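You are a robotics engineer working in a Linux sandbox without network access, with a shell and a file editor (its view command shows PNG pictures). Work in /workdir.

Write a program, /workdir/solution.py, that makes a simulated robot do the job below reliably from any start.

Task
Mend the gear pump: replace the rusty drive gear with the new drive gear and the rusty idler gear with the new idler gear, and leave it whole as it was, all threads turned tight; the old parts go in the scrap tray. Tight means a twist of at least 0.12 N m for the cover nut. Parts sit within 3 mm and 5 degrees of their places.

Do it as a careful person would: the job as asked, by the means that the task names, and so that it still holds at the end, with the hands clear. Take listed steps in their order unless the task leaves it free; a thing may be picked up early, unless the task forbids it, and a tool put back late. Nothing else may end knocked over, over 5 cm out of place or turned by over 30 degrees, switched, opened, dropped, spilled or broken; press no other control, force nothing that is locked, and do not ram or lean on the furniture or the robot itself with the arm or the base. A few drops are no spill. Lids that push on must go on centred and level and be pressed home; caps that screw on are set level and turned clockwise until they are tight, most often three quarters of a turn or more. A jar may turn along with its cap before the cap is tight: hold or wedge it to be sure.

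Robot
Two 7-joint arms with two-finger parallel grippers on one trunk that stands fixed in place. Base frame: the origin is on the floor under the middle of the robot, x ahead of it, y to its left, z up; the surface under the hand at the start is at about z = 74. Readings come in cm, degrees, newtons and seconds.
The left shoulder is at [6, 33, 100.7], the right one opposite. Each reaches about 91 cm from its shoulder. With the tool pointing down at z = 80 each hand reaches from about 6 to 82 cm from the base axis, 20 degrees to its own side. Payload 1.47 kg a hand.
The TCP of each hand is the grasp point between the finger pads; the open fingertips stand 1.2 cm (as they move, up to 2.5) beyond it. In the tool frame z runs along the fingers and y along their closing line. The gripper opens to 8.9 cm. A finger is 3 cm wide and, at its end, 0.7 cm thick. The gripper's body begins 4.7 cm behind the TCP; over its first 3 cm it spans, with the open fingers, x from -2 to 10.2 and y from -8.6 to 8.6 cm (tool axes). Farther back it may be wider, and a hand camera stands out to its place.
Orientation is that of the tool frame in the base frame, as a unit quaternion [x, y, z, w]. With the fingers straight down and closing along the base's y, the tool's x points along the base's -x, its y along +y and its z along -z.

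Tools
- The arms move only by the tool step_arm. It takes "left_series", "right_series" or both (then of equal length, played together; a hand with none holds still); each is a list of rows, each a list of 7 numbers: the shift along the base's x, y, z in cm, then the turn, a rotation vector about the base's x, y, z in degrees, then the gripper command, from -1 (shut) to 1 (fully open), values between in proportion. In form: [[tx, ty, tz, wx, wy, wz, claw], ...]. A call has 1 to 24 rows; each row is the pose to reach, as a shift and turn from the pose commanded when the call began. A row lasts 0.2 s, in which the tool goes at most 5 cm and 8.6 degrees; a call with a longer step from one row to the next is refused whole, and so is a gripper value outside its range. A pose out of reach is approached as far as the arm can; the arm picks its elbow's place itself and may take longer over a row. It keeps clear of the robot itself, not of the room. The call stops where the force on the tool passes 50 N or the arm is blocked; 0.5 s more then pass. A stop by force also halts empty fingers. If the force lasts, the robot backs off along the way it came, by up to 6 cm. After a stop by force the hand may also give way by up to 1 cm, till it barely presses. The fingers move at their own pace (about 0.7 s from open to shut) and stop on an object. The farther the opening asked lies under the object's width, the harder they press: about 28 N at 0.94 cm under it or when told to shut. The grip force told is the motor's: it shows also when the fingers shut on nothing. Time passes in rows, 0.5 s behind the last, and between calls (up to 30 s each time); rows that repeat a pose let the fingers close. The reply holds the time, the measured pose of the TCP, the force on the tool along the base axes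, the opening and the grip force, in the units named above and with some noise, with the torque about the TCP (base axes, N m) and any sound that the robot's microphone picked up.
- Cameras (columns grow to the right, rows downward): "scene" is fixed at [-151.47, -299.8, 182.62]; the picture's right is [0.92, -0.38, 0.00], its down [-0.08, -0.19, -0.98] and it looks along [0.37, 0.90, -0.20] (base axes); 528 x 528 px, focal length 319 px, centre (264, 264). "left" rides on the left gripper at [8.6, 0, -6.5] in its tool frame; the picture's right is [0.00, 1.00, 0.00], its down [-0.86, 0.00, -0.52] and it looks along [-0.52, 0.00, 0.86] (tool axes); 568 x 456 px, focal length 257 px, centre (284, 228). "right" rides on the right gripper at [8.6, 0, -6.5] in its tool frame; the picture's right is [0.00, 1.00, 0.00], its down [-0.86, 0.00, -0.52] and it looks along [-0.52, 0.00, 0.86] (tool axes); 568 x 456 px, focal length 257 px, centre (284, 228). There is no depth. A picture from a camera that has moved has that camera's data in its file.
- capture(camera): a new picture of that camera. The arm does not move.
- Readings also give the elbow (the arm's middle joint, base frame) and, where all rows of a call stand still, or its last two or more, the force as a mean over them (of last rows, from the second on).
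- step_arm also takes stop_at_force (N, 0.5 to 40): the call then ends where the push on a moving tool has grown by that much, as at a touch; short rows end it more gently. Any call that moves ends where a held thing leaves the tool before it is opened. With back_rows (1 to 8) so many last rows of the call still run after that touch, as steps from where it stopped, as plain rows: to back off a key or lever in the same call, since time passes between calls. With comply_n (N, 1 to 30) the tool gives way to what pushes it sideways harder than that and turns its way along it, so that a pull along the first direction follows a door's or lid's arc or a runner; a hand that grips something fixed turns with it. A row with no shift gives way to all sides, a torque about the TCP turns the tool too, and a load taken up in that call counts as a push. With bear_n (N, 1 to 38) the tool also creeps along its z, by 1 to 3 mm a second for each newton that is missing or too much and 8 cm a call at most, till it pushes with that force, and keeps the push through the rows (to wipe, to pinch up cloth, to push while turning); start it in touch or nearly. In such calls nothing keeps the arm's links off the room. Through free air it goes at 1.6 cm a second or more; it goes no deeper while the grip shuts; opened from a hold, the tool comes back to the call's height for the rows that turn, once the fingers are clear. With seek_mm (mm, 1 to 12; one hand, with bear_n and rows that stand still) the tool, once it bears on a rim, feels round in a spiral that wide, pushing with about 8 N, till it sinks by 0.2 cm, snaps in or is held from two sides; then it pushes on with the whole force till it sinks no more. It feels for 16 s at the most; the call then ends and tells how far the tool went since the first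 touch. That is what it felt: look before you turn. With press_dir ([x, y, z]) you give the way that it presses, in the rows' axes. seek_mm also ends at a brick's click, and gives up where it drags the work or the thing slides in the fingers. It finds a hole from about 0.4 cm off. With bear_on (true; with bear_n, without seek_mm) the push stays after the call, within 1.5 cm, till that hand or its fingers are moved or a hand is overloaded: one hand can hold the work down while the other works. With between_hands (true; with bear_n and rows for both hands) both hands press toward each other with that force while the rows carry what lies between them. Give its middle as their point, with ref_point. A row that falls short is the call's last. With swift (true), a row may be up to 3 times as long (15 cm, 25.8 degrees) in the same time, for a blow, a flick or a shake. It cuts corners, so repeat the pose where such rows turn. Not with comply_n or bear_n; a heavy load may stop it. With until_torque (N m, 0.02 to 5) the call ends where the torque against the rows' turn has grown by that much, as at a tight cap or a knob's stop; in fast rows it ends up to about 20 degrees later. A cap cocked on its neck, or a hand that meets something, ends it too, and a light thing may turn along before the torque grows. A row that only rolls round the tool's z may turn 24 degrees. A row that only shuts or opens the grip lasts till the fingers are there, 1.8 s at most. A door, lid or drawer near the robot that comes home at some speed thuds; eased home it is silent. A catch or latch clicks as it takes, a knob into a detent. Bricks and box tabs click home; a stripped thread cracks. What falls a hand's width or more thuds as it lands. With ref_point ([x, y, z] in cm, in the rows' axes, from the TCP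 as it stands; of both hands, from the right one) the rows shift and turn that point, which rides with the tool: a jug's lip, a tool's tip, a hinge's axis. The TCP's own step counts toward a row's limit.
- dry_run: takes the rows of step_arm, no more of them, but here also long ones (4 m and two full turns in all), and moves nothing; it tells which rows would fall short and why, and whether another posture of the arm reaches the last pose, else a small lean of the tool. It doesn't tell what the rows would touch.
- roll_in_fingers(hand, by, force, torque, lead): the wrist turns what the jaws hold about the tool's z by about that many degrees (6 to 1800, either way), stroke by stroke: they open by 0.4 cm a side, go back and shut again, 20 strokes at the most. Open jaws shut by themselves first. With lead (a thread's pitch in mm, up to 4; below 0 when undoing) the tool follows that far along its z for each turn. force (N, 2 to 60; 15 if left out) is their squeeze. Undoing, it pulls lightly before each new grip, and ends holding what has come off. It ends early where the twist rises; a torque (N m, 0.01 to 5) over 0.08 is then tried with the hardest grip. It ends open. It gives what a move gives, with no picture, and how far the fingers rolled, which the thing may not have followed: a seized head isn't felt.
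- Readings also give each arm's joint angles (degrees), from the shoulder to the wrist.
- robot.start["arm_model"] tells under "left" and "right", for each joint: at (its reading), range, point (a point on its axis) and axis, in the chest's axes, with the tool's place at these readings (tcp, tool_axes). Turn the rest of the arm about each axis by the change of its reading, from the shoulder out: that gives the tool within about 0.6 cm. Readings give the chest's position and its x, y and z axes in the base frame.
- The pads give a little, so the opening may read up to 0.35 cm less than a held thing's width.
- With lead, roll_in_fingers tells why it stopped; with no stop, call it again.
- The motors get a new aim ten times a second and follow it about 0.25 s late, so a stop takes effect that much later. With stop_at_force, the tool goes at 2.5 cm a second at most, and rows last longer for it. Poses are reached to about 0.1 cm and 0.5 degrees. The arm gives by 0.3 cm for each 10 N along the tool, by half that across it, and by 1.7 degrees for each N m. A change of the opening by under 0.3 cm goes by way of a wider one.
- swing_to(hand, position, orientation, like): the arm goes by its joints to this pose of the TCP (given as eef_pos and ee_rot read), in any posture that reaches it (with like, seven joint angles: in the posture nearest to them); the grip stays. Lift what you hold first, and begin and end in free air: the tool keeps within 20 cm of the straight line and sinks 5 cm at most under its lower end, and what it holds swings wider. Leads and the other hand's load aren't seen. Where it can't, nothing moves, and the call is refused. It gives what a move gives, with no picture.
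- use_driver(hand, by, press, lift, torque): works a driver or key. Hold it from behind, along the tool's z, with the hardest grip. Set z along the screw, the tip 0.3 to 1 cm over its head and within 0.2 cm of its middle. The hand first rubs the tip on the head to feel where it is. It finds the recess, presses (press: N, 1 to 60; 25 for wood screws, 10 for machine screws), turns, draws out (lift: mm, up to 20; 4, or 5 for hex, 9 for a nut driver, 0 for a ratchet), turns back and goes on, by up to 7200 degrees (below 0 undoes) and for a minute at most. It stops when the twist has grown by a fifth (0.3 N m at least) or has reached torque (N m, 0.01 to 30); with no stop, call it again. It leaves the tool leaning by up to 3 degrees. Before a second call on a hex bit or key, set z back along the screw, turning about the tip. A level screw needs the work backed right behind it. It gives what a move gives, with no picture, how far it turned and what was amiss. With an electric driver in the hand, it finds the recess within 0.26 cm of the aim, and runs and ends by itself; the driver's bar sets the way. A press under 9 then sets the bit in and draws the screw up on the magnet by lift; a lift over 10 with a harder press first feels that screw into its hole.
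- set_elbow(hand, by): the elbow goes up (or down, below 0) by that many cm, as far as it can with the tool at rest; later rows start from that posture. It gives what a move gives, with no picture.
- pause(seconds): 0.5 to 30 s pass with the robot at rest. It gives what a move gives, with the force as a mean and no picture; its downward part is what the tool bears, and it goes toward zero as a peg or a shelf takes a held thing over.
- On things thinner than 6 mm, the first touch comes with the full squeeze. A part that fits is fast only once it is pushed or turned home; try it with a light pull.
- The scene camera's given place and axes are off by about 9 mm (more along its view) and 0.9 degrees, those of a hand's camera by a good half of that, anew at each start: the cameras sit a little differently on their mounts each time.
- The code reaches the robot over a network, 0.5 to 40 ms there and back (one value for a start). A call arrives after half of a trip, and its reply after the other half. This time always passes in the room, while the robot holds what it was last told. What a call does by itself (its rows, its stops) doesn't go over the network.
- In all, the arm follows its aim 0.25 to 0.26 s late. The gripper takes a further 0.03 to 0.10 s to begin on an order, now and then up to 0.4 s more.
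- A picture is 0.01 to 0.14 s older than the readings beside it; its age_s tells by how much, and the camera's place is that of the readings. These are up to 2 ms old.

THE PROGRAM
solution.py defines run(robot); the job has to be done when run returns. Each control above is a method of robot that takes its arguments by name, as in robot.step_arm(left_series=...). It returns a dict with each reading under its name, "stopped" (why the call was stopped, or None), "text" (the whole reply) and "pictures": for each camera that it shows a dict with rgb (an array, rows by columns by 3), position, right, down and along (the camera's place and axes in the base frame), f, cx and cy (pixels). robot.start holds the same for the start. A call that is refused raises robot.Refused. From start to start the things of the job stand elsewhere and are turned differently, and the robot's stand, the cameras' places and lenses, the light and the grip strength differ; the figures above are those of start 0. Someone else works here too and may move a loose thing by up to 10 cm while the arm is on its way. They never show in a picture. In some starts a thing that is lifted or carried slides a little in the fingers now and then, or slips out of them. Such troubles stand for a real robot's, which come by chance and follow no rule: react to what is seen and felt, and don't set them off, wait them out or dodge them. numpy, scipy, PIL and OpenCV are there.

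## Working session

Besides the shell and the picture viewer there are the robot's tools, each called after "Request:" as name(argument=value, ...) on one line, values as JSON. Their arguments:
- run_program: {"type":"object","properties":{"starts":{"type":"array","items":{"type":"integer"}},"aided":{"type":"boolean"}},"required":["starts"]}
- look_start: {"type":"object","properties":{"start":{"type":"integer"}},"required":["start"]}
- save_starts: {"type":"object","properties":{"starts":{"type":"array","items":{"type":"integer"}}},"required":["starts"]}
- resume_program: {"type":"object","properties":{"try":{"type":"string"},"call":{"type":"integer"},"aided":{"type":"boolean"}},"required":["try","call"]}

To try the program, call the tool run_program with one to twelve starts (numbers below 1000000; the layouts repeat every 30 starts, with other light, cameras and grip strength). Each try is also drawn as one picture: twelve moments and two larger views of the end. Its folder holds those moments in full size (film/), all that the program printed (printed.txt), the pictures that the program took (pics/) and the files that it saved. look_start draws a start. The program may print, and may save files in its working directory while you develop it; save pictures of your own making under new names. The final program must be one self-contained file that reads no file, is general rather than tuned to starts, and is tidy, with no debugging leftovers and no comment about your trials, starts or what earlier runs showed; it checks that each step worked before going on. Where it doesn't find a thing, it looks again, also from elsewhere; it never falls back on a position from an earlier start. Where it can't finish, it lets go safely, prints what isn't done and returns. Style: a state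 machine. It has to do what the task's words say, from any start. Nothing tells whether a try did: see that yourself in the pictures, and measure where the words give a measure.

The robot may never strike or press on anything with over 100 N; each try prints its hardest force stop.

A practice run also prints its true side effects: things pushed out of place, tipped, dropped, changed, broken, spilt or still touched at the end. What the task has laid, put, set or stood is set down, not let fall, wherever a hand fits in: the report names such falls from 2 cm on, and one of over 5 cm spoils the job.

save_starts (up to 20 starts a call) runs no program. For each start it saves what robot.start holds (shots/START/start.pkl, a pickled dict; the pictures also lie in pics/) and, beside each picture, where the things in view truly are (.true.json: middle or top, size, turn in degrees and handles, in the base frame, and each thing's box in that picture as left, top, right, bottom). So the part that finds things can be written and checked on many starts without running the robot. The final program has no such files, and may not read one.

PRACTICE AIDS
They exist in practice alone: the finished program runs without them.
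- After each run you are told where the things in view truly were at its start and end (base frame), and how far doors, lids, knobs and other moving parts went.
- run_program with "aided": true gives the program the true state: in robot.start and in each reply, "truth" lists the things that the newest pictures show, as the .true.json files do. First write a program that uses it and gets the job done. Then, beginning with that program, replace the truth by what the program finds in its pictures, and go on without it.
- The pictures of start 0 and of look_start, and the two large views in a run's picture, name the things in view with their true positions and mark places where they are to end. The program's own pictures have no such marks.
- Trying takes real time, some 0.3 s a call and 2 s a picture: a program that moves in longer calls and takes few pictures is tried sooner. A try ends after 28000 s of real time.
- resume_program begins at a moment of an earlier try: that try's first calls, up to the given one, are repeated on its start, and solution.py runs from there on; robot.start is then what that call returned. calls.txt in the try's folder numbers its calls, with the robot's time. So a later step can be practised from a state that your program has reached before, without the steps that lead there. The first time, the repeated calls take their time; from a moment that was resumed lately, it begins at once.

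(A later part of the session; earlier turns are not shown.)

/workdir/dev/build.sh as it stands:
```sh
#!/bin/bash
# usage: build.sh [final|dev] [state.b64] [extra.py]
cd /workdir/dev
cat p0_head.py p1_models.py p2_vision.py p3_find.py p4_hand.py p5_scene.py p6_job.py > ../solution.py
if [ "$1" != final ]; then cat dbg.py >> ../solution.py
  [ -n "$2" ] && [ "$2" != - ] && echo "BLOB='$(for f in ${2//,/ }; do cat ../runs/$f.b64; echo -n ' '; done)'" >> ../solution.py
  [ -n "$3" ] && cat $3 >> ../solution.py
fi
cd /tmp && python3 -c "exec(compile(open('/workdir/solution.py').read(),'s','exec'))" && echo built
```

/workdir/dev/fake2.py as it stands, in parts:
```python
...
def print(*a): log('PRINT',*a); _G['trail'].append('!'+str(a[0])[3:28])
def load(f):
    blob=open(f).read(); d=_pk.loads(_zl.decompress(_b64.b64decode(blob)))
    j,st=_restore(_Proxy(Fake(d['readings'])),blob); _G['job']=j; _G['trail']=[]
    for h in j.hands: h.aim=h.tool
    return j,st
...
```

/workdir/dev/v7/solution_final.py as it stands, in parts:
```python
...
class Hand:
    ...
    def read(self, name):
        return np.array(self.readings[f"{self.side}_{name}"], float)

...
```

```bash
cd /workdir/dev; sed -n 371,730p p6_job.py
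```

```text
            return self.scrap
        if self.goal == "pump" and hand.deliveries <= 2 and hand.grip.mounts and hand.serves(part.seat):
            return self.mount
        return self.set_aside

    def grip_cost(self, hand, grip, tool):
        """How awkward a grip is with the tool at this pose; infinite if it can't be had."""
        tools = [tool, lifted(tool, 2.5), lifted(tool, 5.5)]
        strain = hand.strain(*tools) if tool[2, 2] < -0.4 else np.inf
        return strain + grip.cost + self.scene.crowding(hand_points(grip.clear), tools) if strain < np.inf else strain

    def reach_for(self, part, hands, bias):
        """Bring the best hand over a part; returns the hand and its grip."""
        options = []
        for hand, lying, grip in product(hands, part.guises(part.pose), grips(part.kind)):
            tool = lying @ grip.tool
            cost = self.grip_cost(hand, grip, tool)
            if np.isfinite(cost):
                options.append((cost + bias(hand, grip, tool), hand, lifted(tool, 5.5), tool, (grip, lying)))
        hand, (grip, part.pose) = self.approach(options)
        return hand, grip

    def close_in(self, hand, tool, opening):
        """Go down to a grip from over it, ready to stop at a touch."""
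        hand.asked = opening
        hand.move(lifted(tool, 4.5))
        if hand.feel(tool, 6, pace=0.45) and hand.tool[2, 3] > tool[2, 3] + 0.35:
            raise Trouble("the fingers met something on their way down")

    def tip_up(self, hand):
        """Raise a lying gear with its foot kept down, so that its weight doesn't turn it in the fingers."""
        gear = hand.part
        lying = hand.aim @ gear.pose
        angle, axis = angle_between(lying[:3, 2], Z) - 25, unit(np.cross(lying[:3, 2], Z))
        spot = np.r_[lying[:2, 3], apply(lying, gear.model.corners)[:, 2].min() + 0.1]
        tools = [resting(gear.model, rot(axis * angle * f) @ lying[:3, :3], spot) @ inv(gear.pose)
                 for f in shares(angle / 5)]
        if angle > 10 and self.scene.gaps(hand_points(hand.grip.width), tools).min() > 0 and hand.can_follow(tools):
            hand.send(tools, stop_at_force=8)

    def pick_up(self):
        scene, part = self.scene, self.part

        def detour(hand, grip, tool):
            regrip = self.goal == "pump" and not (grip.mounts and hand.serves(part.seat))
            return np.inf if part.fumbled(tool) else 7 * regrip + 2.5 * (hand is self.right)

        for _ in range(3):
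            try:
                hand, grip = self.reach_for(part, self.hands, detour)
            except NoWay:
                if part.where == "pump":
                    raise
                return self.drag
            planned = part.pose
            if part.where != "pump":
                self.sight(hand, part)
            if np.linalg.norm((part.pose - planned)[:3, 3]) < 0.5:
                break
        lift = 5.0 if scene.over_pump(part.pose[:3, 3]) else 1.0
        try:
            self.close_in(hand, part.pose @ grip.tool, grip.clear)
            hand.take(part, grip, part.pose)
        except Trouble:
            if part.where != "pump":
                part.fumbles.append(part.pose @ grip.tool)
                part.where = "lost"
            raise
        if part.is_gear and grip.mounts:
            self.tip_up(hand)
        if hand.feel(lifted(hand.aim, lift), 15, pace=0.5):
            raise Trouble(f"the {part.name} does not lift")
        return self.choose

    def drag(self):
        """Draw a part that no grip can get at into the open, under the shut fingertips."""
        scene, part, shape = self.scene, self.part, hand_points(0.0)
        corners = apply(part.pose, part.model.corners)
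        top = np.r_[part.middle[:2], max(c[2] for c in corners if flat_distance(c, part.middle) < 3.6)]
        part.where, part.fumbles, options = "lost", [], []
        for (cost, way), hand, twist, lean in product(scene.drags(part), self.hands, range(-135, 136, 30), (0, 20)):
            tool = backed(hand.posed(top + Z * 0.4, twist, leaning(-way, lean)), fingertip(0.0))
            tools = [tool, shifted(tool, way), lifted(tool, 6.5)]
            cost += hand.strain(*tools) + scene.crowding(shape, tools)
            options.append((cost, hand, tools[2], tool, (tool, way)))
        hand, (tool, way) = self.approach(options)
        hand.set_fingers(0.0)
        if hand.feel(lifted(tool, 1.0), 5, pace=0.5) or hand.feel(lifted(tool, -1.5), 3, pace=0.25):
            hand.slide(way, 7)
            part.pose = shifted(part.pose, (hand.tool - tool)[:3, 3] * (1, 1, 0))
        self.withdraw(hand)
        raise Trouble(f"the {part.name} was out of the fingers' reach, and has been dragged")

    def carry_over(self, hand, places):
        """Bring the held part over the best of the (cost, pose) that places() offers; returns that pose."""
        scene = self.scene
        for _ in range(3):
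            shape, body, options = hand.shape(None), hand_points(hand.grip.clear), []
            for cost, place in places():
                tool = place @ inv(hand.part.pose)
                hover = lifted(tool, scene.rise_to_cruise(shape, tool))
                cost += hand.strain(tool, hover)
                if np.isfinite(cost):
                    fingers_first = np.clip(scene.level + 0.15 - apply(tool, body)[:, 2].min(), 0.1, 0.9)
                    cost += scene.crowding(body, [lifted(tool, h) for h in (fingers_first, 3, 6)] + [hover])
                    options.append((cost, hand, hover, tool, place))
            _, place = self.approach(options)
            if not self.load_has_slid(hand):
                break
        return place

    def put_down(self, hand, place, where):
        """Lower the held part from right over a place until it rests there, and let go."""
        part = hand.part
        tool = place @ inv(part.pose)
        touched = hand.feel(lifted(tool, 1.5), 5, pace=0.5) or hand.feel(lifted(tool, -2.5), 3, pace=0.25)
        off = abs(hand.tool[2, 3] - tool[2, 3])
        if not touched or off > 0.8 + 1.4 * (hand.deliveries - 1):
            self.scene.bare[np.linalg.norm(bench_grid(place[2, 3]) - place[:3, 3], axis=2) < 5] = 0
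            raise Trouble(f"the {part.name} did not come to rest where it should")
        hand.release(where if off < 0.8 else "lost")
        part.pose = lifted(part.pose, place[2, 3] - part.pose[2, 3])
        self.withdraw(hand)

    def set_aside(self):
        """Set the held part down on bare bench within the left hand's reach, as upright as the grip allows."""
        scene, hand, part = self.scene, self.holder, self.part
        tilts = {0: 0.0} if part.is_flat else {0: 0.0, 90: 6.0} if part.is_gear else {0: 0.0, 26: 3.0, 90: 6.0}

        def next_grip(place):
            ways = [(grip, place @ grip.tool) for grip in grips(part.kind) if grip.mounts or not part.is_gear]
            return min(12, *(self.grip_cost(self.left, *way) for way in sorted(ways, key=lambda w: w[1][2, 2])[:2]))

        def places():
            for tilt, penalty in tilts.items():
                for turn in part.turns(tilt):
                    for cost, place in scene.free_places(part, turn, (hand.shoulder, self.left.shoulder)):
                        yield cost + penalty + (next_grip(place) if tilt == 90 else 0), place

        place = self.carry_over(hand, places)
        self.put_down(hand, place, "bench" if self.goal == "bench" and place[2, 2] > 0.99 else "lost")
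        if self.goal != "bench":
            self.setbacks += 1
        return self.choose

    def let_go(self):
        """As a last resort, lower the held part just as it hangs until it rests, on bare bench if there is a way."""
        scene, hand, part = self.scene, self.holder, self.part
        for _, place in scene.free_places(part, (hand.aim @ part.pose)[:3, :3], [hand.shoulder]):
            if self.go(hand, lifted(place @ inv(part.pose), CRUISE_Z)):
                break
        hand.feel(lifted(hand.aim, scene.level - hand.aim[2, 3]), 4, pace=0.5)
        hand.release("lost")
        self.withdraw(hand)
        return self.choose

    def meetings(self, giver, taker):
        """The ways for the hands to meet in the air between them, as options for the one that holds the cover."""
        cover, by_end = giver.part, giver.grip.width == COVER_H
        for x, yaw, pitch in product((38, 45), range(0, 360, 20), (-135, -45, 45, 135)):
            place = pose((x, 0, self.scene.level + 21), rot(Z * yaw) @ rot(X * pitch))
            giving = place @ inv(cover.pose)
            for grip in [g for g in grips("cover") if g.mounts] if by_end else END_GRIPS:
                taking = place @ grip.tool
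                cost = grip.cost + giver.strain(giving) + taker.strain(taking, backed(taking, 8))
                if np.isfinite(cost) and giver.sign * giving[1, 2] < -0.4 and taker.sign * taking[1, 2] < -0.4:
                    apart = cdist(apply(giving, hand_points(giver.grip.width)), apply(taking, hand_points(grip.clear)))
                    if apart.min() > 2.5:
                        yield cost + self.scene.crowding(giver.shape(None), [giving]), giver, giving, giving, grip

    def hand_over(self):
        """Right the upturned cover in two passes: the other hand takes it by an end, and gives it back top up."""
        giver, cover = self.holder, self.part
        taker = self.other(giver)
        _, grip = self.approach(list(self.meetings(giver, taker)))
        self.load_has_slid(giver)
        lying = giver.tool @ cover.pose
        tool = lying @ grip.tool
        if not self.go(taker, backed(tool, 8), then=[tool]):
            raise NoWay("the hands can't meet")
        try:
            taker.asked = grip.clear
            taker.move(backed(tool, 4.5))
            if taker.feel(tool, 6, pace=0.45):
                raise Trouble("the fingers met something on their way in")
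            taker.take(cover, grip, lying)
            giver.part = None
            giver.set_fingers(giver.grip.clear)
        finally:
            empty = giver if taker.part else taker
            empty.move(backed(empty.aim, 8))
        if grip.mounts:
            cover.pose = inv(taker.tool) @ right_way_round([taker.look()], taker.tool @ cover.pose)
        return self.choose

    def scrap(self):
        """Lay the held gear down in the tray."""
        scene, hand, gear = self.scene, self.holder, self.part

        def places():
            return [(cost + max(0, 66 - tilt) / 8, place) for tilt in (48, 58, 66, 90)
                    for turn in gear.turns(tilt) for cost, place in scene.tray_places(gear, turn)]

        place = self.carry_over(hand, places)
        if self.tray_has_moved(hand) or hand.parked:
            place = self.carry_over(hand, places)
        self.put_down(hand, place, "tray")
        hand.look()
        if self.tray_has_moved(hand):
            gear.where = "lost"
        return self.choose

    def lower_home(self, hand, tool):
        """Lower the held part until the tool is at this pose, feeling for the way in; returns whether it got there."""
        part = hand.part
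        home = THREAD_START + 0.25 if part.kind == "nut" else 0.4
        if hand.feel(lifted(tool, FIRST_TOUCH[part.kind] + 0.8), 5, pace=0.5):
            return False
        for _ in range(5):
            height = hand.tool[2, 3] - tool[2, 3]
            if height > home and not hand.feel(lifted(hand.aim, home - 1.2 - height), 4):
                return False
            if hand.tool[2, 3] - tool[2, 3] > home:
                hand.seek(6 if part.is_flat else 8)
            elif part.kind != "nut" or hand.feel(lifted(hand.aim, 0.9), 4, pace=0.15):
                return True
        return False

    def mount(self):
        """Fit the held part into or onto the pump."""
        scene, hand, part = self.scene, self.holder, self.part
        seat = self.carry_over(hand, lambda: [(0.0, seat) for seat in scene.seats(part)])
        if not self.lower_home(hand, seat @ inv(part.pose)):
            raise Trouble(f"the {part.name} does not go home")
        if part.kind == "nut":
            hand.release("stud")
            part.pose = pose(seat[:3, 3] + Z * THREAD_START, rot(Z * heading(part.pose[:3, 0])))
            return self.choose
        hand.release("pump")
        part.pose = seat
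        self.withdraw(hand)
        if self.sight_fitted(hand, part) > 0.35:
            part.where = "lost"
            raise Trouble(f"the {part.name} is not down on its seat")
        part.pose[2, 3] = seat[2, 3]
        return self.choose

    def grip_nut(self, way):
        """Shut the left hand's fingers on a nut on its stud, for turning it up (1) or down (-1)."""
        nut = self.part
        for hand in self.hands:
            self.withdraw(hand)

        def wound_back(hand, _, tool):
            return way * hand.twist_and_lean(tool)[0] / 20 if tool[2, 2] < -0.99 else np.inf

        hand, grip = self.reach_for(nut, [self.left], wound_back)
        self.sight_fitted(hand, nut)
        self.close_in(hand, nut.pose @ grip.tool, grip.clear)
        self.regrip(hand, nut, grip, hand.twist_and_lean(hand.aim)[0])
        return hand, grip

    def stroke(self, hand, nut, to_twist, pace=ROW_ROLL, pull=0.0, **options):
        """Turn the gripped nut along its thread until the wrist has this twist; returns whether that was stopped."""
        start, angle = hand.aim, to_twist - hand.twist_and_lean(hand.aim)[0]
        rise = max(PITCH * angle / 360, nut.seat[2, 3] - nut.pose[2, 3])
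        poses = [lifted(spun(start, -angle * f), rise * f) for f in shares(abs(angle) / pace)]
        poses += [lifted(poses[-1], pull)] * (3 if pull else 0)
        stopped = any(hand.send(poses[k:k + 24], **options) for k in range(0, len(poses), 24))
        turned = hand.twist_and_lean(hand.aim)[0] - to_twist + angle
        nut.pose = lifted(spun(nut.pose, turned), rise * turned / angle)
        return stopped

    def regrip(self, hand, nut, grip, twist):
        """Open, roll by whole faces of the nut to about this twist, and shut again."""
        rise = nut.pose[2, 3] + grip.tool[2, 3] - hand.aim[2, 3]
        angle = 60 * round((twist - hand.twist_and_lean(hand.aim)[0]) / 60)
        poses = [lifted(spun(hand.aim, -angle * f), rise * f) for f in (0, *shares(abs(angle) / ROW_ROLL))]
        hand.send(poses + poses[-1:], [grip.clear] * len(poses) + [0.0])
        if abs(hand.opening - grip.width) > 0.35:
            nut.where = "lost"
            raise Trouble("the fingers missed the nut")

    def unscrew(self):
        nut = self.part
        hand, grip = self.grip_nut(1)
        nut.where = "stud"
        for _ in range(14):
            if self.stroke(hand, nut, TWIST_LIMIT, pull=0.25):
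                raise Trouble("the nut does not turn")
            if hand.force[2] > -1.5:
                top = hand.aim
                if not hand.feel(lifted(top, 1.2), 5):
                    hand.take(nut, grip, hand.tool @ inv(grip.tool))
                    return self.choose
                hand.move(top)
            self.regrip(hand, nut, grip, -TWIST_LIMIT)
        raise Trouble("the nut does not come off")

    def tighten(self):
        """Run the nut down until it bites, then draw it up in small steps to twice the twist that is asked."""
        nut = self.part
        hand, grip = self.grip_nut(-1)
        for _ in range(14):
            slow = nut.pose[2, 3] - nut.seat[2, 3] < 0.2
            if self.stroke(hand, nut, -TWIST_LIMIT, 8 if slow else ROW_ROLL, until_torque=0.15):
                break
            self.regrip(hand, nut, grip, TWIST_LIMIT)
        else:
            raise Trouble("the nut does not get tight")
        twists = [0.0]
        while np.mean(twists[-2:]) < 2 * TIGHT and len(twists) < 14:
            hand.send([spun(hand.aim, 2.5)])
            nut.pose = spun(nut.pose, -2.5)
            twists.append(hand.read("wrist_torque")[2])
        hand.set_fingers(grip.clear)
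        self.withdraw(hand)
        if self.sight_fitted(hand, nut) > 0.25 or np.mean(twists[-2:]) < 2 * TIGHT:
            raise Trouble("the nut is not tight on the cover")
        nut.where = "pump"
        return self.choose

    # -- states: trouble and the end

    def recover(self):
        """Get the hands clear, then go on from what is known."""
        for hand in self.hands:
            if not hand.parked:
                if not hand.part and hand.asked < 1:
                    hand.set_fingers(3.2)
                self.withdraw(hand)
        if self.jobs is not None:
            return self.choose
        return self.survey if self.left.mount.known else self.find_pump

    def finish(self):
        """Leave nothing in the hands, take them clear of the work and tell how things stand."""
        undone = self.skipped + (self.jobs or [])
        steps = [self.recover, lambda: self.holder and self.set_aside(), lambda: self.holder and self.let_go(),
                 lambda: self.park(self.left), lambda: self.park(self.right)]
        for step in steps:
            try:
                step()
            except Exception as trouble:
                print(f"In finish: {trouble}")
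        if self.jobs is None:
            print("Not done: the things of the job were not all found, so the pump is as it was.")
        elif undone:
            print("Not done: " + "; ".join(f"{part.name} to the {goal}" for part, goal in undone) + ".")
        else:
            print("The pump is mended.")


def run(robot):
    repair = Repair(robot)
    repair.run(repair.find_pump)
```

```bash
cd /workdir/dev; cat dbg.py xs.py fake2.py t82.py t83.py lg.sh
```

```text
# ---- dev harness
import pickle as _pk, time as _tm, base64 as _b64, zlib as _zl, traceback as _tb, builtins as _bi, resource as _rs
np.set_printoptions(suppress=True,precision=2,linewidth=200)
_T0=_tm.time(); _LOG=open('log.txt','w'); _G={'calls':0,'time':0,'pics':0,'truth':None,'job':None}
def log(*a): _LOG.write(f"[{_G['calls']:3d} t{_G['time']:6.1f} r{_tm.time()-_T0:4.0f}] "+' '.join(map(str,a))+'\n'); _LOG.flush()
def print(*a): log('PRINT',*a); _bi.print(f"t{_G['time']}",*a)
def pv(P): return f"{P[:3,3]} {rotvec(P).round(1)}"
class _Proxy:
    def __init__(s,r): s._r=r; s.start=r.start; s.Refused=r.Refused
    def __getattr__(s,n):
        f=getattr(s._r,n)
        def g(**k):
            if n=='step_arm' and len(k)==1 and globals().get('SLIP'):
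                (key,rows),=k.items(); H=getattr(_G['job'],key[:-7])
                if H.part and _G.get('fresh') and len(rows)>2 and _G.get('state') in('set_aside','scrap','mount'):
                    _G['fresh']=False; rng=_G.setdefault('rng',np.random.default_rng(int(abs(s.start['left_eef_pos'][0])*100)+globals().get('SEED',0)))
                    if rng.random()<SLIP.get(H.part.kind,0) and _G.get('nslip',{}).get(id(H.part),0)<2:
                        _G.setdefault('nslip',{}); _G['nslip'][id(H.part)]=_G['nslip'].get(id(H.part),0)+1
                        at=min(int(rng.integers(0,len(rows))),21); rows=(rows+rows[-1:]*2)[:at+3]
                        rows=[r[:6]+[-1 if i<at else 2*(H.grip.width+1.0)/8.9-1] for i,r in enumerate(rows)]
                        log('INJECT',H.part.name,'row',at,'of',len(k[key])); f(**{key:rows}); _G['calls']+=2
                        r=f(**{key:[[0,0,0,0,0,0,-1]]*2}); r['stopped']='injected'; _G['time']=r['time']; return r
            try: r=f(**k)
            except s.Refused as e:
                log('REFUSED',n,e); raise
            finally: _G['calls']+=1
            if n=='dry_run':
                if 'every row is in reach' not in r: log('   dry',str(r)[:160])
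                return r
            _G['time']=r.get('time',_G['time'])
            if n=='capture':
                _G['truth']=r.get('truth'); return r
            side=k.get('hand') or ('left' if 'left_series' in k else 'right' if 'right_series' in k else None)
            if side:
                o={a:b for a,b in k.items() if 'series' not in a and a not in('hand','like','position','orientation')}
                snd=[f'{a}={b}' for a,b in r.items() if 'sound' in a or 'heard' in a]
                log(f"   {n[:5]} {side[0]} n{len(k.get(side+'_series',[]))}",o or '',np.array(r[side+'_eef_pos']),'F',r.get(side+'_mean force',r[side+'_contact_force']),'T',r[side+'_wrist_torque'],'op',r[side+'_opening'],r[side+'_gripper_force'],'j',np.round(r[side+'_joint angles']).astype(int).tolist(),(r['stopped'] or '').replace('the force on the tool changed by as much as was asked; the commanded pose now','FORCE;')[:150],*snd)
            if 'seek_mm' in k: log('   TEXT',r['text'][:400].replace('\n',' | '))
            return r
        return g
def _wrap(cls,name,after):
    f=getattr(cls,name)
    def g(s,*a,**k):
        r=f(s,*a,**k); after(s,r,*a,**k); return r
    g.__name__=name; setattr(cls,name,g)
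_look=Hand.look
def _look2(s):
    v=_look(s); _G['pics']+=1; v.n=_G['pics']; j=_G['job']
    pic={'rgb':v.rgb,'f':v.focal,'cx':v.centre[0]+.5,'cy':v.centre[1]+.5,'position':v.reported[:3,3],'right':v.reported[:3,0],'down':v.reported[:3,1],'along':v.reported[:3,2]}
    _pk.dump({'pic':pic,'cam':s.side,'opening':v.opening,'truth':_G['truth'],'mount':s.mount.error,'pump':j.scene.pump,'fixtures':dict(j.scene.fixtures),'level':j.scene.level,'parts':[(p.name,p.kind,p.where,p.pose) for p in j.scene.parts]},open(f"v{v.n:03d}.pkl",'wb'))
    log('  LOOK',v.n,s.side,'aim-tool',difference(s.aim,s.tool)); return v
Hand.look=_look2
def _truth(name):
    return ' | '.join(f"{t['centre']} y{t['yaw']} t{t['tilt']}" for t in (_G['truth'] or []) if t['name']==name)
_bf=best_fit
def best_fit(model,views,starts,slack,others=(),held=False):
    t=_tm.time(); r=_bf(model,views,starts,slack,others,held); part=_G['job'].part
    P=views[0].tool@r[0] if held else r[0]; c=(model.corners[:,2].min()+model.corners[:,2].max())/2
    log('  REFIT',part.name,'held' if held else 'seated' if slack is SEATED else '','score %.2f'%r[1],'change',(r[0]-starts[0])[:3,3],rotvec(r[0]@inv(starts[0])).round(1),'mid',apply(P,[0,0,c]),'y%.1f t%.1f'%(heading(P[:3,0]),angle_between(P[:3,2],Z)),'TRUE',_truth(part.name),'%.1fs'%(_tm.time()-t))
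    return r
_wrap(Repair,'load_has_slid',lambda s,r,h: r and log('  SLID'))
_wrap(Repair,'tray_has_moved',lambda s,r,h: log('  TRAY moved',r,pv(s.scene.fixtures['tray']),'TRUE',_truth('scrap tray')))
_wrap(Repair,'examine',lambda s,r,spot,rad,w: log('  EXAMINE',spot,rad,r,[(p.name,p.where) for p in w]))
_wrap(Repair,'reach_for',lambda s,r,part,*a: log('  GRIP',r[0].side,'width',r[1].width,'mounts',r[1].mounts,'lean in part %.0f'%angle_between(r[1].tool[:3,2],-Z),'twist,lean',*np.round([(t:=r[0].twist_and_lean(r[0].aim))[0],np.linalg.norm(t[1])]),'gaps',s.scene.gaps(hand_points(r[1].clear),[part.pose@r[1].tool]).min().round(2)))
_wrap(Repair,'carry_over',lambda s,r,h,pl: log('  PLACE',r[:3,3],'tilt %.0f'%angle_between(r[:3,2],Z),'twist,lean',*np.round([(t:=h.twist_and_lean(h.aim))[0],np.linalg.norm(t[1])]),'cam %.1f'%h.aim[2,0]))
_wrap(Hand,'take',lambda *a: _G.update(fresh=True))
def _wrapf(name,fmt):
    f=globals()[name]
    def g(*a,**k):
        t=_tm.time(); r=f(*a,**k); log('  '+name.upper(),fmt(r,*a),'%.1fs'%(_tm.time()-t)); return r
    globals()[name]=g
_wrapf('calibrate',lambda r,views,p:f"{pv(r[0])} score {r[1]:.2f} mount {pv(views[0].mount.error)}")
_wrapf('find_fixture',lambda r,name,*a:f"{name} {pv(r[0])} {r[1]:.2f}")
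_wrapf('strangers',lambda r,*a:[p[:2].tolist() for p in r])
_wrapf('find_gear',lambda r,*a:f"{r[0]} {r[1][:3,3]} axis {r[1][:3,2]} {r[2]:.2f} TRUE {_truth(_G['job'].part.name if _G['job'].jobs else 'new '+r[0]+' gear')}")
for _n in ('find_flat','find_nut','find_cocked'): _wrapf(_n,lambda r,*a:f"{pv(r[0])} {r[1]:.2f} TRUE {_truth(_G['job'].part.name)}")
_wrapf('colour_fits',lambda r,v,p,*a:f'{p.name} {r}')
_wrapf('find_pump',lambda r,*a:[(p[:2,3].round(1).tolist(),round(s,2)) for p,s in r])
def _dump(j,name):
    sc=j.scene; ix=lambda p: None if p is None else sc.parts.index(p)
    if j.jobs is None: return
    d={'state':name,'pump':sc.pump,'fixtures':sc.fixtures,'bare':np.minimum(sc.bare*10,255).astype(np.uint8),'parts':[{k:v for k,v in vars(p).items() if k!='model'} for p in sc.parts],'jobs':[(ix(p),g) for p,g in j.jobs],'pics':_G['pics'],'calls':_G['calls'],
       'hands':[{'error':h.mount.error,'aim':h.aim,'asked':h.asked,'part':ix(h.part),'grip':tuple(h.grip) if h.grip else None,'parked':h.parked,'deliveries':h.deliveries} for h in j.hands],'readings':{k:v for k,v in j.left.readings.items() if k not in('pictures','truth','text')}}
    open(f"s{_G['calls']:04d}_{name}.b64",'w').write(_b64.b64encode(_zl.compress(_pk.dumps(d))).decode())
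def _restore(robot,blob):
    d=_pk.loads(_zl.decompress(_b64.b64decode(blob))); j=Repair.__new__(Repair); j.robot=robot; j.scene=sc=Scene(); j.views=[]; j.setbacks=0; j.skipped=[]; j.dice=np.random.default_rng(0)
    rd=d['readings']; j.hands=j.left,j.right=[Hand(robot,s,rd) for s in('left','right')]
    sc.set_pump(d['pump']); sc.fixtures=d['fixtures']; sc.bare=d['bare']/10; sc.inland=inland(sc.bare)
    for p,v in zip(sc.parts,d['parts']):
        vars(p).update({k:x for k,x in v.items() if k in('pose','where','seat','fumbles')})
        if p in sc.new and p.where=='bench': p.where='loose'
    j.jobs=[(sc.parts[i],g) for i,g in d['jobs']]; _G['pics']=d['pics']; _G['calls']=d['calls']
    for h,v in zip(j.hands,d['hands']):
        h.mount.error=v['error']; h.mount.known=True; h.aim=v['aim']; h.asked=v['asked']; h.parked=v['parked']; h.settled=False; h.deliveries=v.get('deliveries',1)
        h.part=None if v['part'] is None else sc.parts[v['part']]; h.grip=Grip(*v['grip']) if v['grip'] else None
    return j,d['state']
def _state(name):
    f=getattr(Repair,name)
    def g(s):
        _G['state']=name
        if name!='choose':
            log('STATE',name,s.part.name if s.jobs else '','rss',_rs.getrusage(_rs.RUSAGE_SELF).ru_maxrss>>10); _dump(s,name)
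            if _tm.time()-_T0>globals().get('LIMIT',4000): log('TIME LIMIT'); return None
            if globals().get('STOP') and STOP(s,name): return None
        try: return f(s)
        except Trouble: raise
        except Exception: log(_tb.format_exc()); raise
    g.__name__=name; setattr(Repair,name,g)
for _n in 'find_pump calibrate survey hunt choose pick_up drag set_aside scrap mount unscrew tighten hand_over let_go recover inspect finish give_up'.split():
    if hasattr(Repair,_n): _state(_n)
def run(robot):
    robot=_Proxy(robot)
    if globals().get('BLOB'):
        def far(b):
            r=_pk.loads(_zl.decompress(_b64.b64decode(b)))['readings']
            return sum(np.linalg.norm(np.subtract(r[s+'_eef_pos'],robot.start[s+'_eef_pos'])) for s in('left','right'))
        j,st=_restore(robot,min(BLOB.split(),key=far))
    else: j,st=Repair(robot),'find_pump'
    _G['job']=j
    if globals().get('SCRIPT'): return SCRIPT(j)
    j.run(getattr(j,st))
SLIP={'nut':0.3,'plate':0.3,'cover':0.3,'drive':0.35,'idler':0.35}; SEED=2; LIMIT=4000
"""Offline planner Monte Carlo from saved states: parts are dropped at random poses; vision is replaced by a simple truth."""
import sys,pickle,os,time,glob
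os.makedirs('/tmp/fk',exist_ok=True); os.chdir('/tmp/fk')
src=open(os.environ.get('SRC','/workdir/solution.py')).read(); exec(compile(src,'/workdir/solution.py','exec'))
_pk.dump=lambda *a:None; _dump=lambda *a:None
class Done(BaseException): pass
class Fake:
    class Refused(Exception): pass
    def __init__(s,rd):
        s.start=rd; s.t=0
        s.P={h:pose(rd[h+'_eef_pos'],Rotation.from_quat(rd[h+'_ee_rot']).as_matrix()) for h in('left','right')}
        s.op={h:rd[h+'_opening'] for h in s.P}
    def reply(s,stopped=None,fz=0):
        r={'stopped':stopped,'time':round(s.t,1),'chest position':s.start['chest position']}
        for h,P in s.P.items():
            r.update({h+'_eef_pos':P[:3,3].tolist(),h+'_ee_rot':Rotation.from_matrix(P[:3,:3]).as_quat().tolist(),h+'_opening':s.op[h],h+'_contact_force':[0,0,fz],h+'_wrist_torque':[0,0,0.3],h+'_gripper_force':0,h+'_joint angles':[0]*7})
        return r
    def pause(s,seconds): s.t+=seconds; return s.reply()
    def swing_to(s,hand,position,orientation,like): s.t+=3.5; s.P[hand]=pose(position,Rotation.from_quat(orientation).as_matrix()); return s.reply()
    def dry_run(s,**k):
        (n,rows),=k.items(); h=n[:-7]; H=getattr(_G['job'],h)
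        return 'every row is in reach' if all(H.spare_reach(nudged(s.P[h],np.array(r[:6])))>0 for r in rows) else 'short'
    def step_arm(s,stop_at_force=None,until_torque=None,bear_n=None,press_dir=None,**k):
        (n,rows),=k.items(); h=n[:-7]; P0=s.P[h]; j=_G['job']; H=getattr(j,h); assert len(rows)<=24
        for r in rows:
            Q=nudged(P0,np.array(r[:6])); d=rotvec(Q@inv(s.P[h])); a=np.linalg.norm(d); s.t+=0.2
            roll=a>1 and abs(unit(d)@Q[:3,2])>0.9995
            if np.linalg.norm((Q-s.P[h])[:3,3])>5 or a>(24 if roll else 8.6): raise s.Refused(f'step {a} {(Q-s.P[h])[:3,3]}')
            if stop_at_force and H.part and Q[2,3]<s.P[h][2,3]-1e-6 and stop_at_force!=8:
                p=H.part; W=Q@p.pose
                g=apply(W,p.model.corners)[:,2].min()-j.scene.level-0.4*(_G['state']=='scrap')
                if g<0: s.P[h]=lifted(Q,-g); s.t+=.5; return s.reply('touch')
            if stop_at_force==3 and _G['state']=='drag': return s.reply('touch')
            s.P[h]=Q; want=(r[6]+1)/2*8.9
            if want<0.8 and _G['state']!='drag': want=H.grip.width if H.part else _G['width']
            s.op[h]=want
        s.t+=.5
        return s.reply()
def settled(part,P,level):
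    m=part.model; spot=np.r_[P[:2,3],level]; z=P[:3,2]; t=angle_between(z,Z)
    if part.kind=='nut':
        mid=np.r_[apply(P,Z*.75)[:2],level]
        R=swing(z,Z*np.sign(z[2]))@P[:3,:3] if abs(z[2])>.7 else rot(Z*heading(z))@rot(Y*90)@rot(Z*30)
        if abs(z[2])>.7: R=rot(Z*heading(R[:,0]))
        return resting(m,R,mid-R[:,2]*.75*(1,1,0))
    if part.is_flat: return resting(m,rot(Z*heading(P[:3,0])),spot)
    if t<8: return resting(m,swing(z,Z)@P[:3,:3],spot)
    return resting(m,swing(z,rot(Z*heading(z))@rot(Y*(90 if t>80 else 65))@Z)@P[:3,:3],spot)
def hunt(s):
    p=s.part; p.pose=settled(p,p.pose,s.scene.level); p.where=s.scene.whereabouts(p); _G['trail'].append(f'hunt{(p.middle-s.scene.pump[:3,3])[:2].round().astype(int).tolist()}')
    if s.left.parked: s.go(s.left,s.left.posed(np.r_[p.middle[:2],s.scene.level+17],0))
    return s.choose
def mount(s):
    h,p=s.holder,s.part; s.carry_over(h,lambda:[(0.0,seat) for seat in s.scene.seats(p)]); raise Done
_take=Hand.take
def take(s,part,grip,lying): _G['width']=grip.width; _G['trail'].append(f'take{grip.width}{s.side[0]}'); _take(s,part,grip,lying)
Hand.take=take; Repair.hunt=hunt; Repair.mount=mount; _state('hunt'); _state('mount')
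Repair.sight=lambda *a:None; Repair.load_has_slid=lambda *a:False; Repair.tray_has_moved=lambda *a:False; Hand.look=lambda s:None
def print(*a): log('PRINT',*a); _G['trail'].append('!'+str(a[0])[3:28])
def load(f):
    blob=open(f).read(); d=_pk.loads(_zl.decompress(_b64.b64decode(blob)))
    j,st=_restore(_Proxy(Fake(d['readings'])),blob); _G['job']=j; _G['trail']=[]
    for h in j.hands: h.aim=h.tool
    return j,st
def play(j,st):
    n=len(j.jobs); ch=Repair.choose
    def choose(s):
        if s.part.where==s.goal: raise Done
        return ch(s)
    choose.__name__='choose'; j.choose=choose.__get__(j)
    try: j.run(getattr(j,st)); return False
    except Done: return True
def states(pattern,name,goal):
    out={}
    for r in sorted(glob.glob('/workdir/runs/0[12][6-9]_start*')+glob.glob('/workdir/runs/023_start*')):
        for f in sorted(glob.glob(r+'/s*_'+pattern+'.b64')):
            try: d=_pk.loads(_zl.decompress(_b64.b64decode(open(f).read())))
            except Exception: continue
            if d['jobs'] and d['parts'][d['jobs'][0][0]]['name']==name and d['jobs'][0][1]==goal:
                out.setdefault(int(r.split('start')[1])%30,f); break
    return out
exec(open('/workdir/dev/fake2.py').read())
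# where do the parts get set aside?
Repair.unscrew=lambda s:None
for lay,f in sorted(states('set_aside','cover nut','bench').items()):
    j,st=load(f); sc=j.scene; out=[]
    for p in (*sc.nuts,sc.cover,sc.plate):
        if p.where=='bench': continue
        j.jobs=[(p,'bench')]; j.setbacks=0
        if p.where!='hand':
            if p.kind=='nut':
                g=grips('nut')[2]; h=j.left; tool=p.pose@g.tool; j.robot._r.P['left']=lifted(tool,3); h.note(j.robot._r.reply()); h.aim=h.tool; p.pose=inv(g.tool); p.where='hand'; h.part=p; h.grip=g; h.deliveries=0; j.robot._r.op['left']=1.7; h.asked=0
        ok=play(j,'choose'); out.append(f"{p.kind} {(p.middle-sc.pump[:3,3])[:2].round().astype(int).tolist()} y{heading(p.pose[:3,0]):.0f}{'' if ok else ' FAIL'}"); del j.choose
    _bi.print(lay,sc.pump[:2,3].round(),'leaf',(sc.fixtures['leaflet']-sc.pump)[:2,3].round(),'new',[(g.pose-sc.pump)[:2,3].round().astype(int).tolist() for g in sc.new],'|',*out,[t for t in _G['trail'] if t[0]=='!'])
exec(open('/workdir/dev/fake2.py').read())
S=states('set_aside','cover nut','bench'); ims=[]
for lay in (1,6,7,10,17,18,20,23):
    j,st=load(S[lay]); sc=j.scene
    im=np.zeros((*sc.bare.shape,3),np.uint8); im[sc.inland>0]=(60,60,60); im[sc.bare>0]=(200,160,110); im[(np.abs(sc.inland-22)<.3)|(np.abs(sc.inland-12)<.3)]=(255,0,0)
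    g=bench_grid(74); d=np.linalg.norm((g-j.left.shoulder)[...,:2],axis=2); im[(np.abs(d-36)<.25)|(np.abs(d-55)<.25)|(np.abs(d-65)<.25)]=(0,0,255)
    for m,P in sc.things(): cv2.polylines(im,[hull(bench_cells(apply(P,m.corners))[:,::-1]).astype(np.int32)],True,(0,255,0))
    im=cv2.resize(np.ascontiguousarray(im[::-1,::-1]),None,fx=2,fy=2,interpolation=0); cv2.putText(im,f'{lay} {sc.pump[:2,3].round()}',(5,15),0,.5,(255,255,255)); ims.append(np.pad(im,((2,2),(2,2),(0,0)),constant_values=255))
from PIL import Image
Image.fromarray(np.vstack([np.hstack(ims[k:k+3]+[ims[0]*0]*(3-len(ims[k:k+3]))) for k in (0,3,6)])).save('/workdir/v/a.png')
#!/bin/bash
# lg.sh run from_call to_call [width]
awk -v a=$2 -v b=$3 '{s=substr($0,2); n=s+0; if ($0 !~ /^\[/ || (n>=a && n<=b)) print}' /workdir/runs/$1/log.txt | sed -e 's/; the commanded pose is now the measured one//; s/stop_at_force/saf/' | cut -c1-${4:-220}
```

```bash
cd /workdir/dev; ./build.sh final; grep -H "FIND_FIXTURE rack" ../runs/*/log.txt | sed 's/..\/runs\///' | cut -c1-150 | tail -70; python3 - <<'E'
import pickle
L=pickle.load(open('layouts.pkl','rb')); print(type(L), list(L)[:3] if hasattr(L,'keys') else L[:1])
E
```

```text
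built
016_start10/log.txt:[ 44 t  53.0 r  89]   FIND_FIXTURE rack [ 57.89 -17.34  74.08] [-0.  -0.  -0.1] 0.68 7.0s
016_start15/log.txt:[ 48 t  58.4 r  85]   FIND_FIXTURE rack [ 62.81 -17.56  74.08] [-0.   0.   0.1] 0.66 4.7s
016_start18/log.txt:[ 46 t  58.4 r  97]   FIND_FIXTURE rack [62.69  5.49 74.09] [-0.  -0.  -3.7] 0.30 9.2s
016_start2/log.txt:[ 46 t  59.3 r  97]   FIND_FIXTURE rack [ 52.89 -17.34  74.08] [-0. -0. -0.] 0.62 7.1s
016_start22/log.txt:[ 46 t  54.7 r  91]   FIND_FIXTURE rack [ 57.79 -27.45  74.08] [-0.  -0.  -0.2] 0.68 6.9s
016_start28/log.txt:[ 44 t  55.3 r  75]   FIND_FIXTURE rack [ 52.9  -27.26  74.06] [-0.  -0.  -0.2] 0.65 3.2s
016_start5/log.txt:[ 44 t  56.7 r  96]   FIND_FIXTURE rack [ 57.88 -12.54  74.09] [-0.   0.  -0.2] 0.70 10.0s
016_start7/log.txt:[ 46 t  57.1 r  91]   FIND_FIXTURE rack [ 62.81 -27.33  74.1 ] [-0.   0.  -0.1] 0.68 6.8s
017_start0/log.txt:[ 44 t  52.6 r  80]   FIND_FIXTURE rack [ 57.78 -22.5   74.12] [-0.  -0.  -0.2] 0.68 5.4s
017_start1/log.txt:[ 47 t  59.7 r 112]   FIND_FIXTURE rack [67.94 -7.42 74.05] [-0.  -0.  -0.1] 0.68 6.4s
017_start10/log.txt:[ 44 t  54.4 r 105]   FIND_FIXTURE rack [ 57.84 -17.34  74.1 ] [-0.  -0.  -0.1] 0.69 11.4s
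017_start11/log.txt:[ 44 t  55.0 r 216]   FIND_FIXTURE rack [ 62.9  -22.31  74.16] [-0.  -0.  -0.1] 0.64 110.7s
017_start18/log.txt:[ 46 t  56.6 r  88]   FIND_FIXTURE rack [62.7   5.47 74.08] [-0.  -0.  -3.7] 0.29 5.3s
017_start19/log.txt:[ 48 t  57.0 r  81]   FIND_FIXTURE rack [ 62.98 -22.42  74.04] [-0. -0.  0.] 0.67 4.9s
017_start2/log.txt:[ 46 t  58.1 r 213]   FIND_FIXTURE rack [ 52.84 -17.35  74.11] [-0.  -0.  -0.4] 0.57 111.3s
017_start23/log.txt:[ 44 t  52.0 r  75]   FIND_FIXTURE rack [ 57.73 -17.29  74.11] [-0.  -0.  -0.1] 0.66 3.6s
017_start28/log.txt:[ 44 t  52.4 r  92]   FIND_FIXTURE rack [ 52.88 -27.27  74.05] [-0.  -0.  -0.2] 0.66 8.3s
017_start3/log.txt:[ 46 t  56.3 r 214]   FIND_FIXTURE rack [ 57.87 -17.47  74.06] [-0.  -0.  -0.1] 0.71 111.6s
017_start6/log.txt:[ 44 t  52.9 r 104]   FIND_FIXTURE rack [ 52.9  -12.35  74.08] [-0. -0.  0.] 0.67 11.4s
017_start9/log.txt:[ 46 t  55.3 r  98]   FIND_FIXTURE rack [ 67.91 -17.46  74.1 ] [-0.  -0.  -0.2] 0.62 10.7s
018_start12/log.txt:[ 44 t  52.1 r  93]   FIND_FIXTURE rack [ 62.94 -22.42  74.06] [-0.  -0.  -0.2] 0.69 6.9s
018_start13/log.txt:[ 44 t  54.6 r  90]   FIND_FIXTURE rack [ 52.81 -22.36  74.2 ] [-0.  -0.  -0.2] 0.64 4.7s
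018_start14/log.txt:[ 48 t  59.4 r  95]   FIND_FIXTURE rack [ 57.87 -17.26  74.07] [-0.  -0.  -0.1] 0.68 7.0s
018_start16/log.txt:[ 44 t  53.6 r  92]   FIND_FIXTURE rack [ 52.84 -22.3   74.11] [-0.   0.  -0.1] 0.67 7.1s
018_start17/log.txt:[ 44 t  54.8 r  79]   FIND_FIXTURE rack [ 67.7  -22.45  74.12] [-0.  -0.  -0.1] 0.62 2.6s
018_start18/log.txt:[ 46 t  57.0 r  92]   FIND_FIXTURE rack [62.69  5.43 74.08] [-0.  -0.  -3.7] 0.30 4.6s
018_start7/log.txt:[ 46 t  57.5 r  93]   FIND_FIXTURE rack [ 62.84 -27.34  74.06] [-0.   0.  -0.1] 0.68 4.2s
018_start9/log.txt:[ 46 t  53.8 r  91]   FIND_FIXTURE rack [ 67.89 -17.43  74.1 ] [-0.  -0.  -0.1] 0.62 6.9s
023_start18/log.txt:[ 46 t  58.8 r  94]   FIND_FIXTURE rack [ 57.83 -17.53  74.05] [-0.  -0.   0.1] 0.61 2.9s
023_start20/log.txt:[ 47 t  56.9 r  92]   FIND_FIXTURE rack [62.84 -7.49 74.04] [-0.   0.  -0.1] 0.65 3.1s
023_start21/log.txt:[ 46 t  56.7 r  98]   FIND_FIXTURE rack [ 57.73 -17.34  74.17] [-0.  -0.  -0.4] 0.66 9.5s
023_start24/log.txt:[ 44 t  54.2 r  99]   FIND_FIXTURE rack [ 57.74 -22.29  74.14] [-0.  -0.  -0.1] 0.66 7.1s
023_start25/log.txt:[ 44 t  52.6 r 100]   FIND_FIXTURE rack [ 57.91 -22.29  74.06] [-0.  -0.  -0.3] 0.68 7.4s
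023_start26/log.txt:[ 44 t  55.5 r 102]   FIND_FIXTURE rack [ 62.93 -17.34  74.08] [-0.   0.  -0.1] 0.66 7.1s
023_start28/log.txt:[ 44 t  53.1 r  80]   FIND_FIXTURE rack [ 52.93 -27.26  74.03] [-0.  -0.  -0.1] 0.65 8.1s
023_start29/log.txt:[ 44 t  55.4 r  88]   FIND_FIXTURE rack [ 57.91 -17.34  74.07] [-0.  -0.  -0.2] 0.65 4.5s
026_start100/log.txt:[ 46 t  57.1 r  89]   FIND_FIXTURE rack [ 57.84 -17.38  74.03] [-0.  -0.  -0.1] 0.64 3.3s
026_start101/log.txt:[ 44 t  54.8 r  91]   FIND_FIXTURE rack [ 62.92 -22.46  74.08] [-0.  -0.  -0.2] 0.69 5.6s
026_start102/log.txt:[ 46 t  52.9 r  83]   FIND_FIXTURE rack [ 62.85 -22.36  74.1 ] [-0.  -0.  -0.2] 0.70 5.7s
026_start103/log.txt:[ 44 t  53.1 r  86]   FIND_FIXTURE rack [ 52.82 -22.34  74.05] [-0.  -0.  -0.2] 0.62 5.2s
026_start104/log.txt:[ 44 t  56.4 r  89]   FIND_FIXTURE rack [ 57.92 -17.47  74.07] [-0.  -0.  -0.1] 0.70 3.1s
026_start105/log.txt:[ 46 t  54.5 r  89]   FIND_FIXTURE rack [ 62.91 -17.32  74.08] [-0.  -0.  -0.3] 0.68 6.0s
026_start106/log.txt:[ 44 t  53.0 r  83]   FIND_FIXTURE rack [ 52.65 -22.41  74.22] [-0.  -0.  -0.5] 0.64 6.0s
026_start107/log.txt:[ 46 t  57.1 r  93]   FIND_FIXTURE rack [ 67.96 -22.41  74.03] [-0.  -0.  -0.1] 0.69 5.6s
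028_start108/log.txt:[ 46 t  54.0 r  76]   FIND_FIXTURE rack [ 57.92 -17.42  74.1 ] [-0.  -0.  -0.1] 0.65 2.3s
028_start115/log.txt:[ 44 t  54.1 r  74]   FIND_FIXTURE rack [ 57.78 -22.49  74.08] [-0.   0.  -0.1] 0.65 2.2s
<class 'dict'> [0, 1, 2]
```

```bash
cd /workdir; ls shots | head -40; ls shots/0 shots/0/pics 2>/dev/null; python3 -c "
import json,glob
f=glob.glob('shots/0/pics/*scene*.true.json')[0]; print(open(f).read()[:3000])"
```

```text
0
1
10
11
12
13
14
15
16
17
18
19
2
20
21
22
23
24
25
26
27
28
29
3
4
5
6
7
8
9
shots/0:
pics
start.pkl

shots/0/pics:
000_left.json
000_left.png
000_left.true.json
000_right.json
000_right.png
000_right.true.json
000_scene.json
000_scene.png
000_scene.true.json
{"time_s": 0.0, "things": [{"name": "new drive gear", "centre": [67.2, -10.0, 78.7], "size": [4.1, 4.1, 9.5], "yaw": 68.0, "tilt": 0, "foot_top_z": [74.0, 83.5]}, {"name": "new idler gear", "centre": [64.3, 8.7, 77.4], "size": [4.1, 4.1, 6.8], "yaw": -139.0, "tilt": 0, "foot_top_z": [74.0, 80.8]}, {"name": "wear plate", "centre": [51.0, 3.5, 80.9], "size": [14.2, 5.6, 0.8], "yaw": -90.0, "tilt": 0, "foot_top_z": [80.5, 81.3]}, {"name": "pump cover", "centre": [51.0, 3.5, 82.4], "size": [14.2, 5.6, 2.1], "yaw": -90.0, "tilt": 0, "foot_top_z": [81.3, 83.4]}, {"name": "cover nut", "centre": [51.0, 9.3, 83.7], "size": [1.7, 2.0, 1.5], "yaw": -90.0, "tilt": 0, "foot_top_z": [82.9, 84.4]}, {"name": "cover nut", "centre": [51.0, -2.3, 83.7], "size": [1.7, 2.0, 1.5], "yaw": -90.0, "tilt": 0, "foot_top_z": [82.9, 84.4]}, {"name": "rusty drive gear", "centre": [51.0, 5.3, 80.3], "size": [4.1, 4.1, 9.5], "yaw": -90.0, "tilt": 0, "foot_top_z": [75.6, 85.1]}, {"name": "scrap", "top": [40.0, -22.5, 74.4], "size": [17.4, 12.4], "yaw": -90.0}, {"name": "scrap tray", "centre": [40.0,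 -22.5, 75.7], "size": [18.0, 13.0, 3.5], "yaw": -90.0, "tilt": 0, "foot_top_z": [74.0, 77.5], "box": [320, 297, 339, 306]}]}
```

```bash
cd /workdir/dev; python3 - <<'E'
from PIL import Image
import numpy as np
ims=[np.array(Image.open(f'../shots/{k}/pics/000_scene.png').crop((230,220,430,380)).resize((600,480),Image.LANCZOS))[...,:3] for k in (1,6,10,17)]
Image.fromarray(np.vstack([np.hstack(ims[:2]),np.hstack(ims[2:])])).save('../v/a.png')
E
cat t80.py | head -50
```

```text
import glob,re,numpy as np,pickle,os,base64,zlib
rows=[]
for r in sorted(glob.glob('/workdir/runs/0*_start*')):
    if not os.path.exists(r+'/log.txt'): continue
    L=open(r+'/log.txt').read().split('\n')
    pump=None
    for i,l in enumerate(L):
        m=re.search(r'CALIBRATE \[\s*([-\d.]+)\s+([-\d.]+)',l)
        if m: pump=np.array([float(m[1]),float(m[2])])
        m=re.search(r'PRINT In (\w+): the (.*) slipped',l)
        if not m or pump is None: continue
        steps=[(k,x) for k,x in enumerate(L[:i]) if 'step_ ' in x][-2:]
        P=[np.array([float(v) for v in re.search(r'\[\s*([-\d.]+)\s+([-\d.]+)\s+([-\d.]+)\s*\] F',x).groups()]) for _,x in steps]
        inj=[x for x in L[max(0,i-4):i] if 'INJECT' in x]
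        row=re.search(r'row (\d+) of (\d+)',inj[0]).groups() if inj else (re.search(r'row (\d+)',steps[1][1]) or [0,'?'])[1]+'/'+re.search(r' n(\d+)',steps[1][1])[1]
        tr=None
        for x in L[i+1:]:
            if 'STATE pick_up' in x and tr: break
            mm=re.search(r'(FIND_\w+|REFIT).*TRUE (\[.*)',x)
            if mm:
                c=[(np.array(eval(a)),int(t)) for a,t in re.findall(r'(\[[^\]]*\]) y[-\d.]+ t(\d+)',mm[2])]
                if c: tr=c; 
        d=P[1][:2]-P[0][:2]
        s=' | '.join(f"{(c[:2]-pump).round(0)} z{c[2]:.1f} t{t} d{np.linalg.norm(c[:2]-P[1][:2]):.0f}" for c,t in tr or [])
        rows.append((m[2].replace('rusty ','').replace('new ',''),f"{os.path.basename(r):13s}{m[1]:10s}{m[2]:17s}{'I' if inj else 'N'} {str(row):12s} from {(P[0][:2]-pump).round(0)} at {(P[1][:2]-pump).round(0)} z{P[1][2]:.0f} -> {s}"))
for _,s in sorted(rows,key=lambda r:r[0]): print(s)
```

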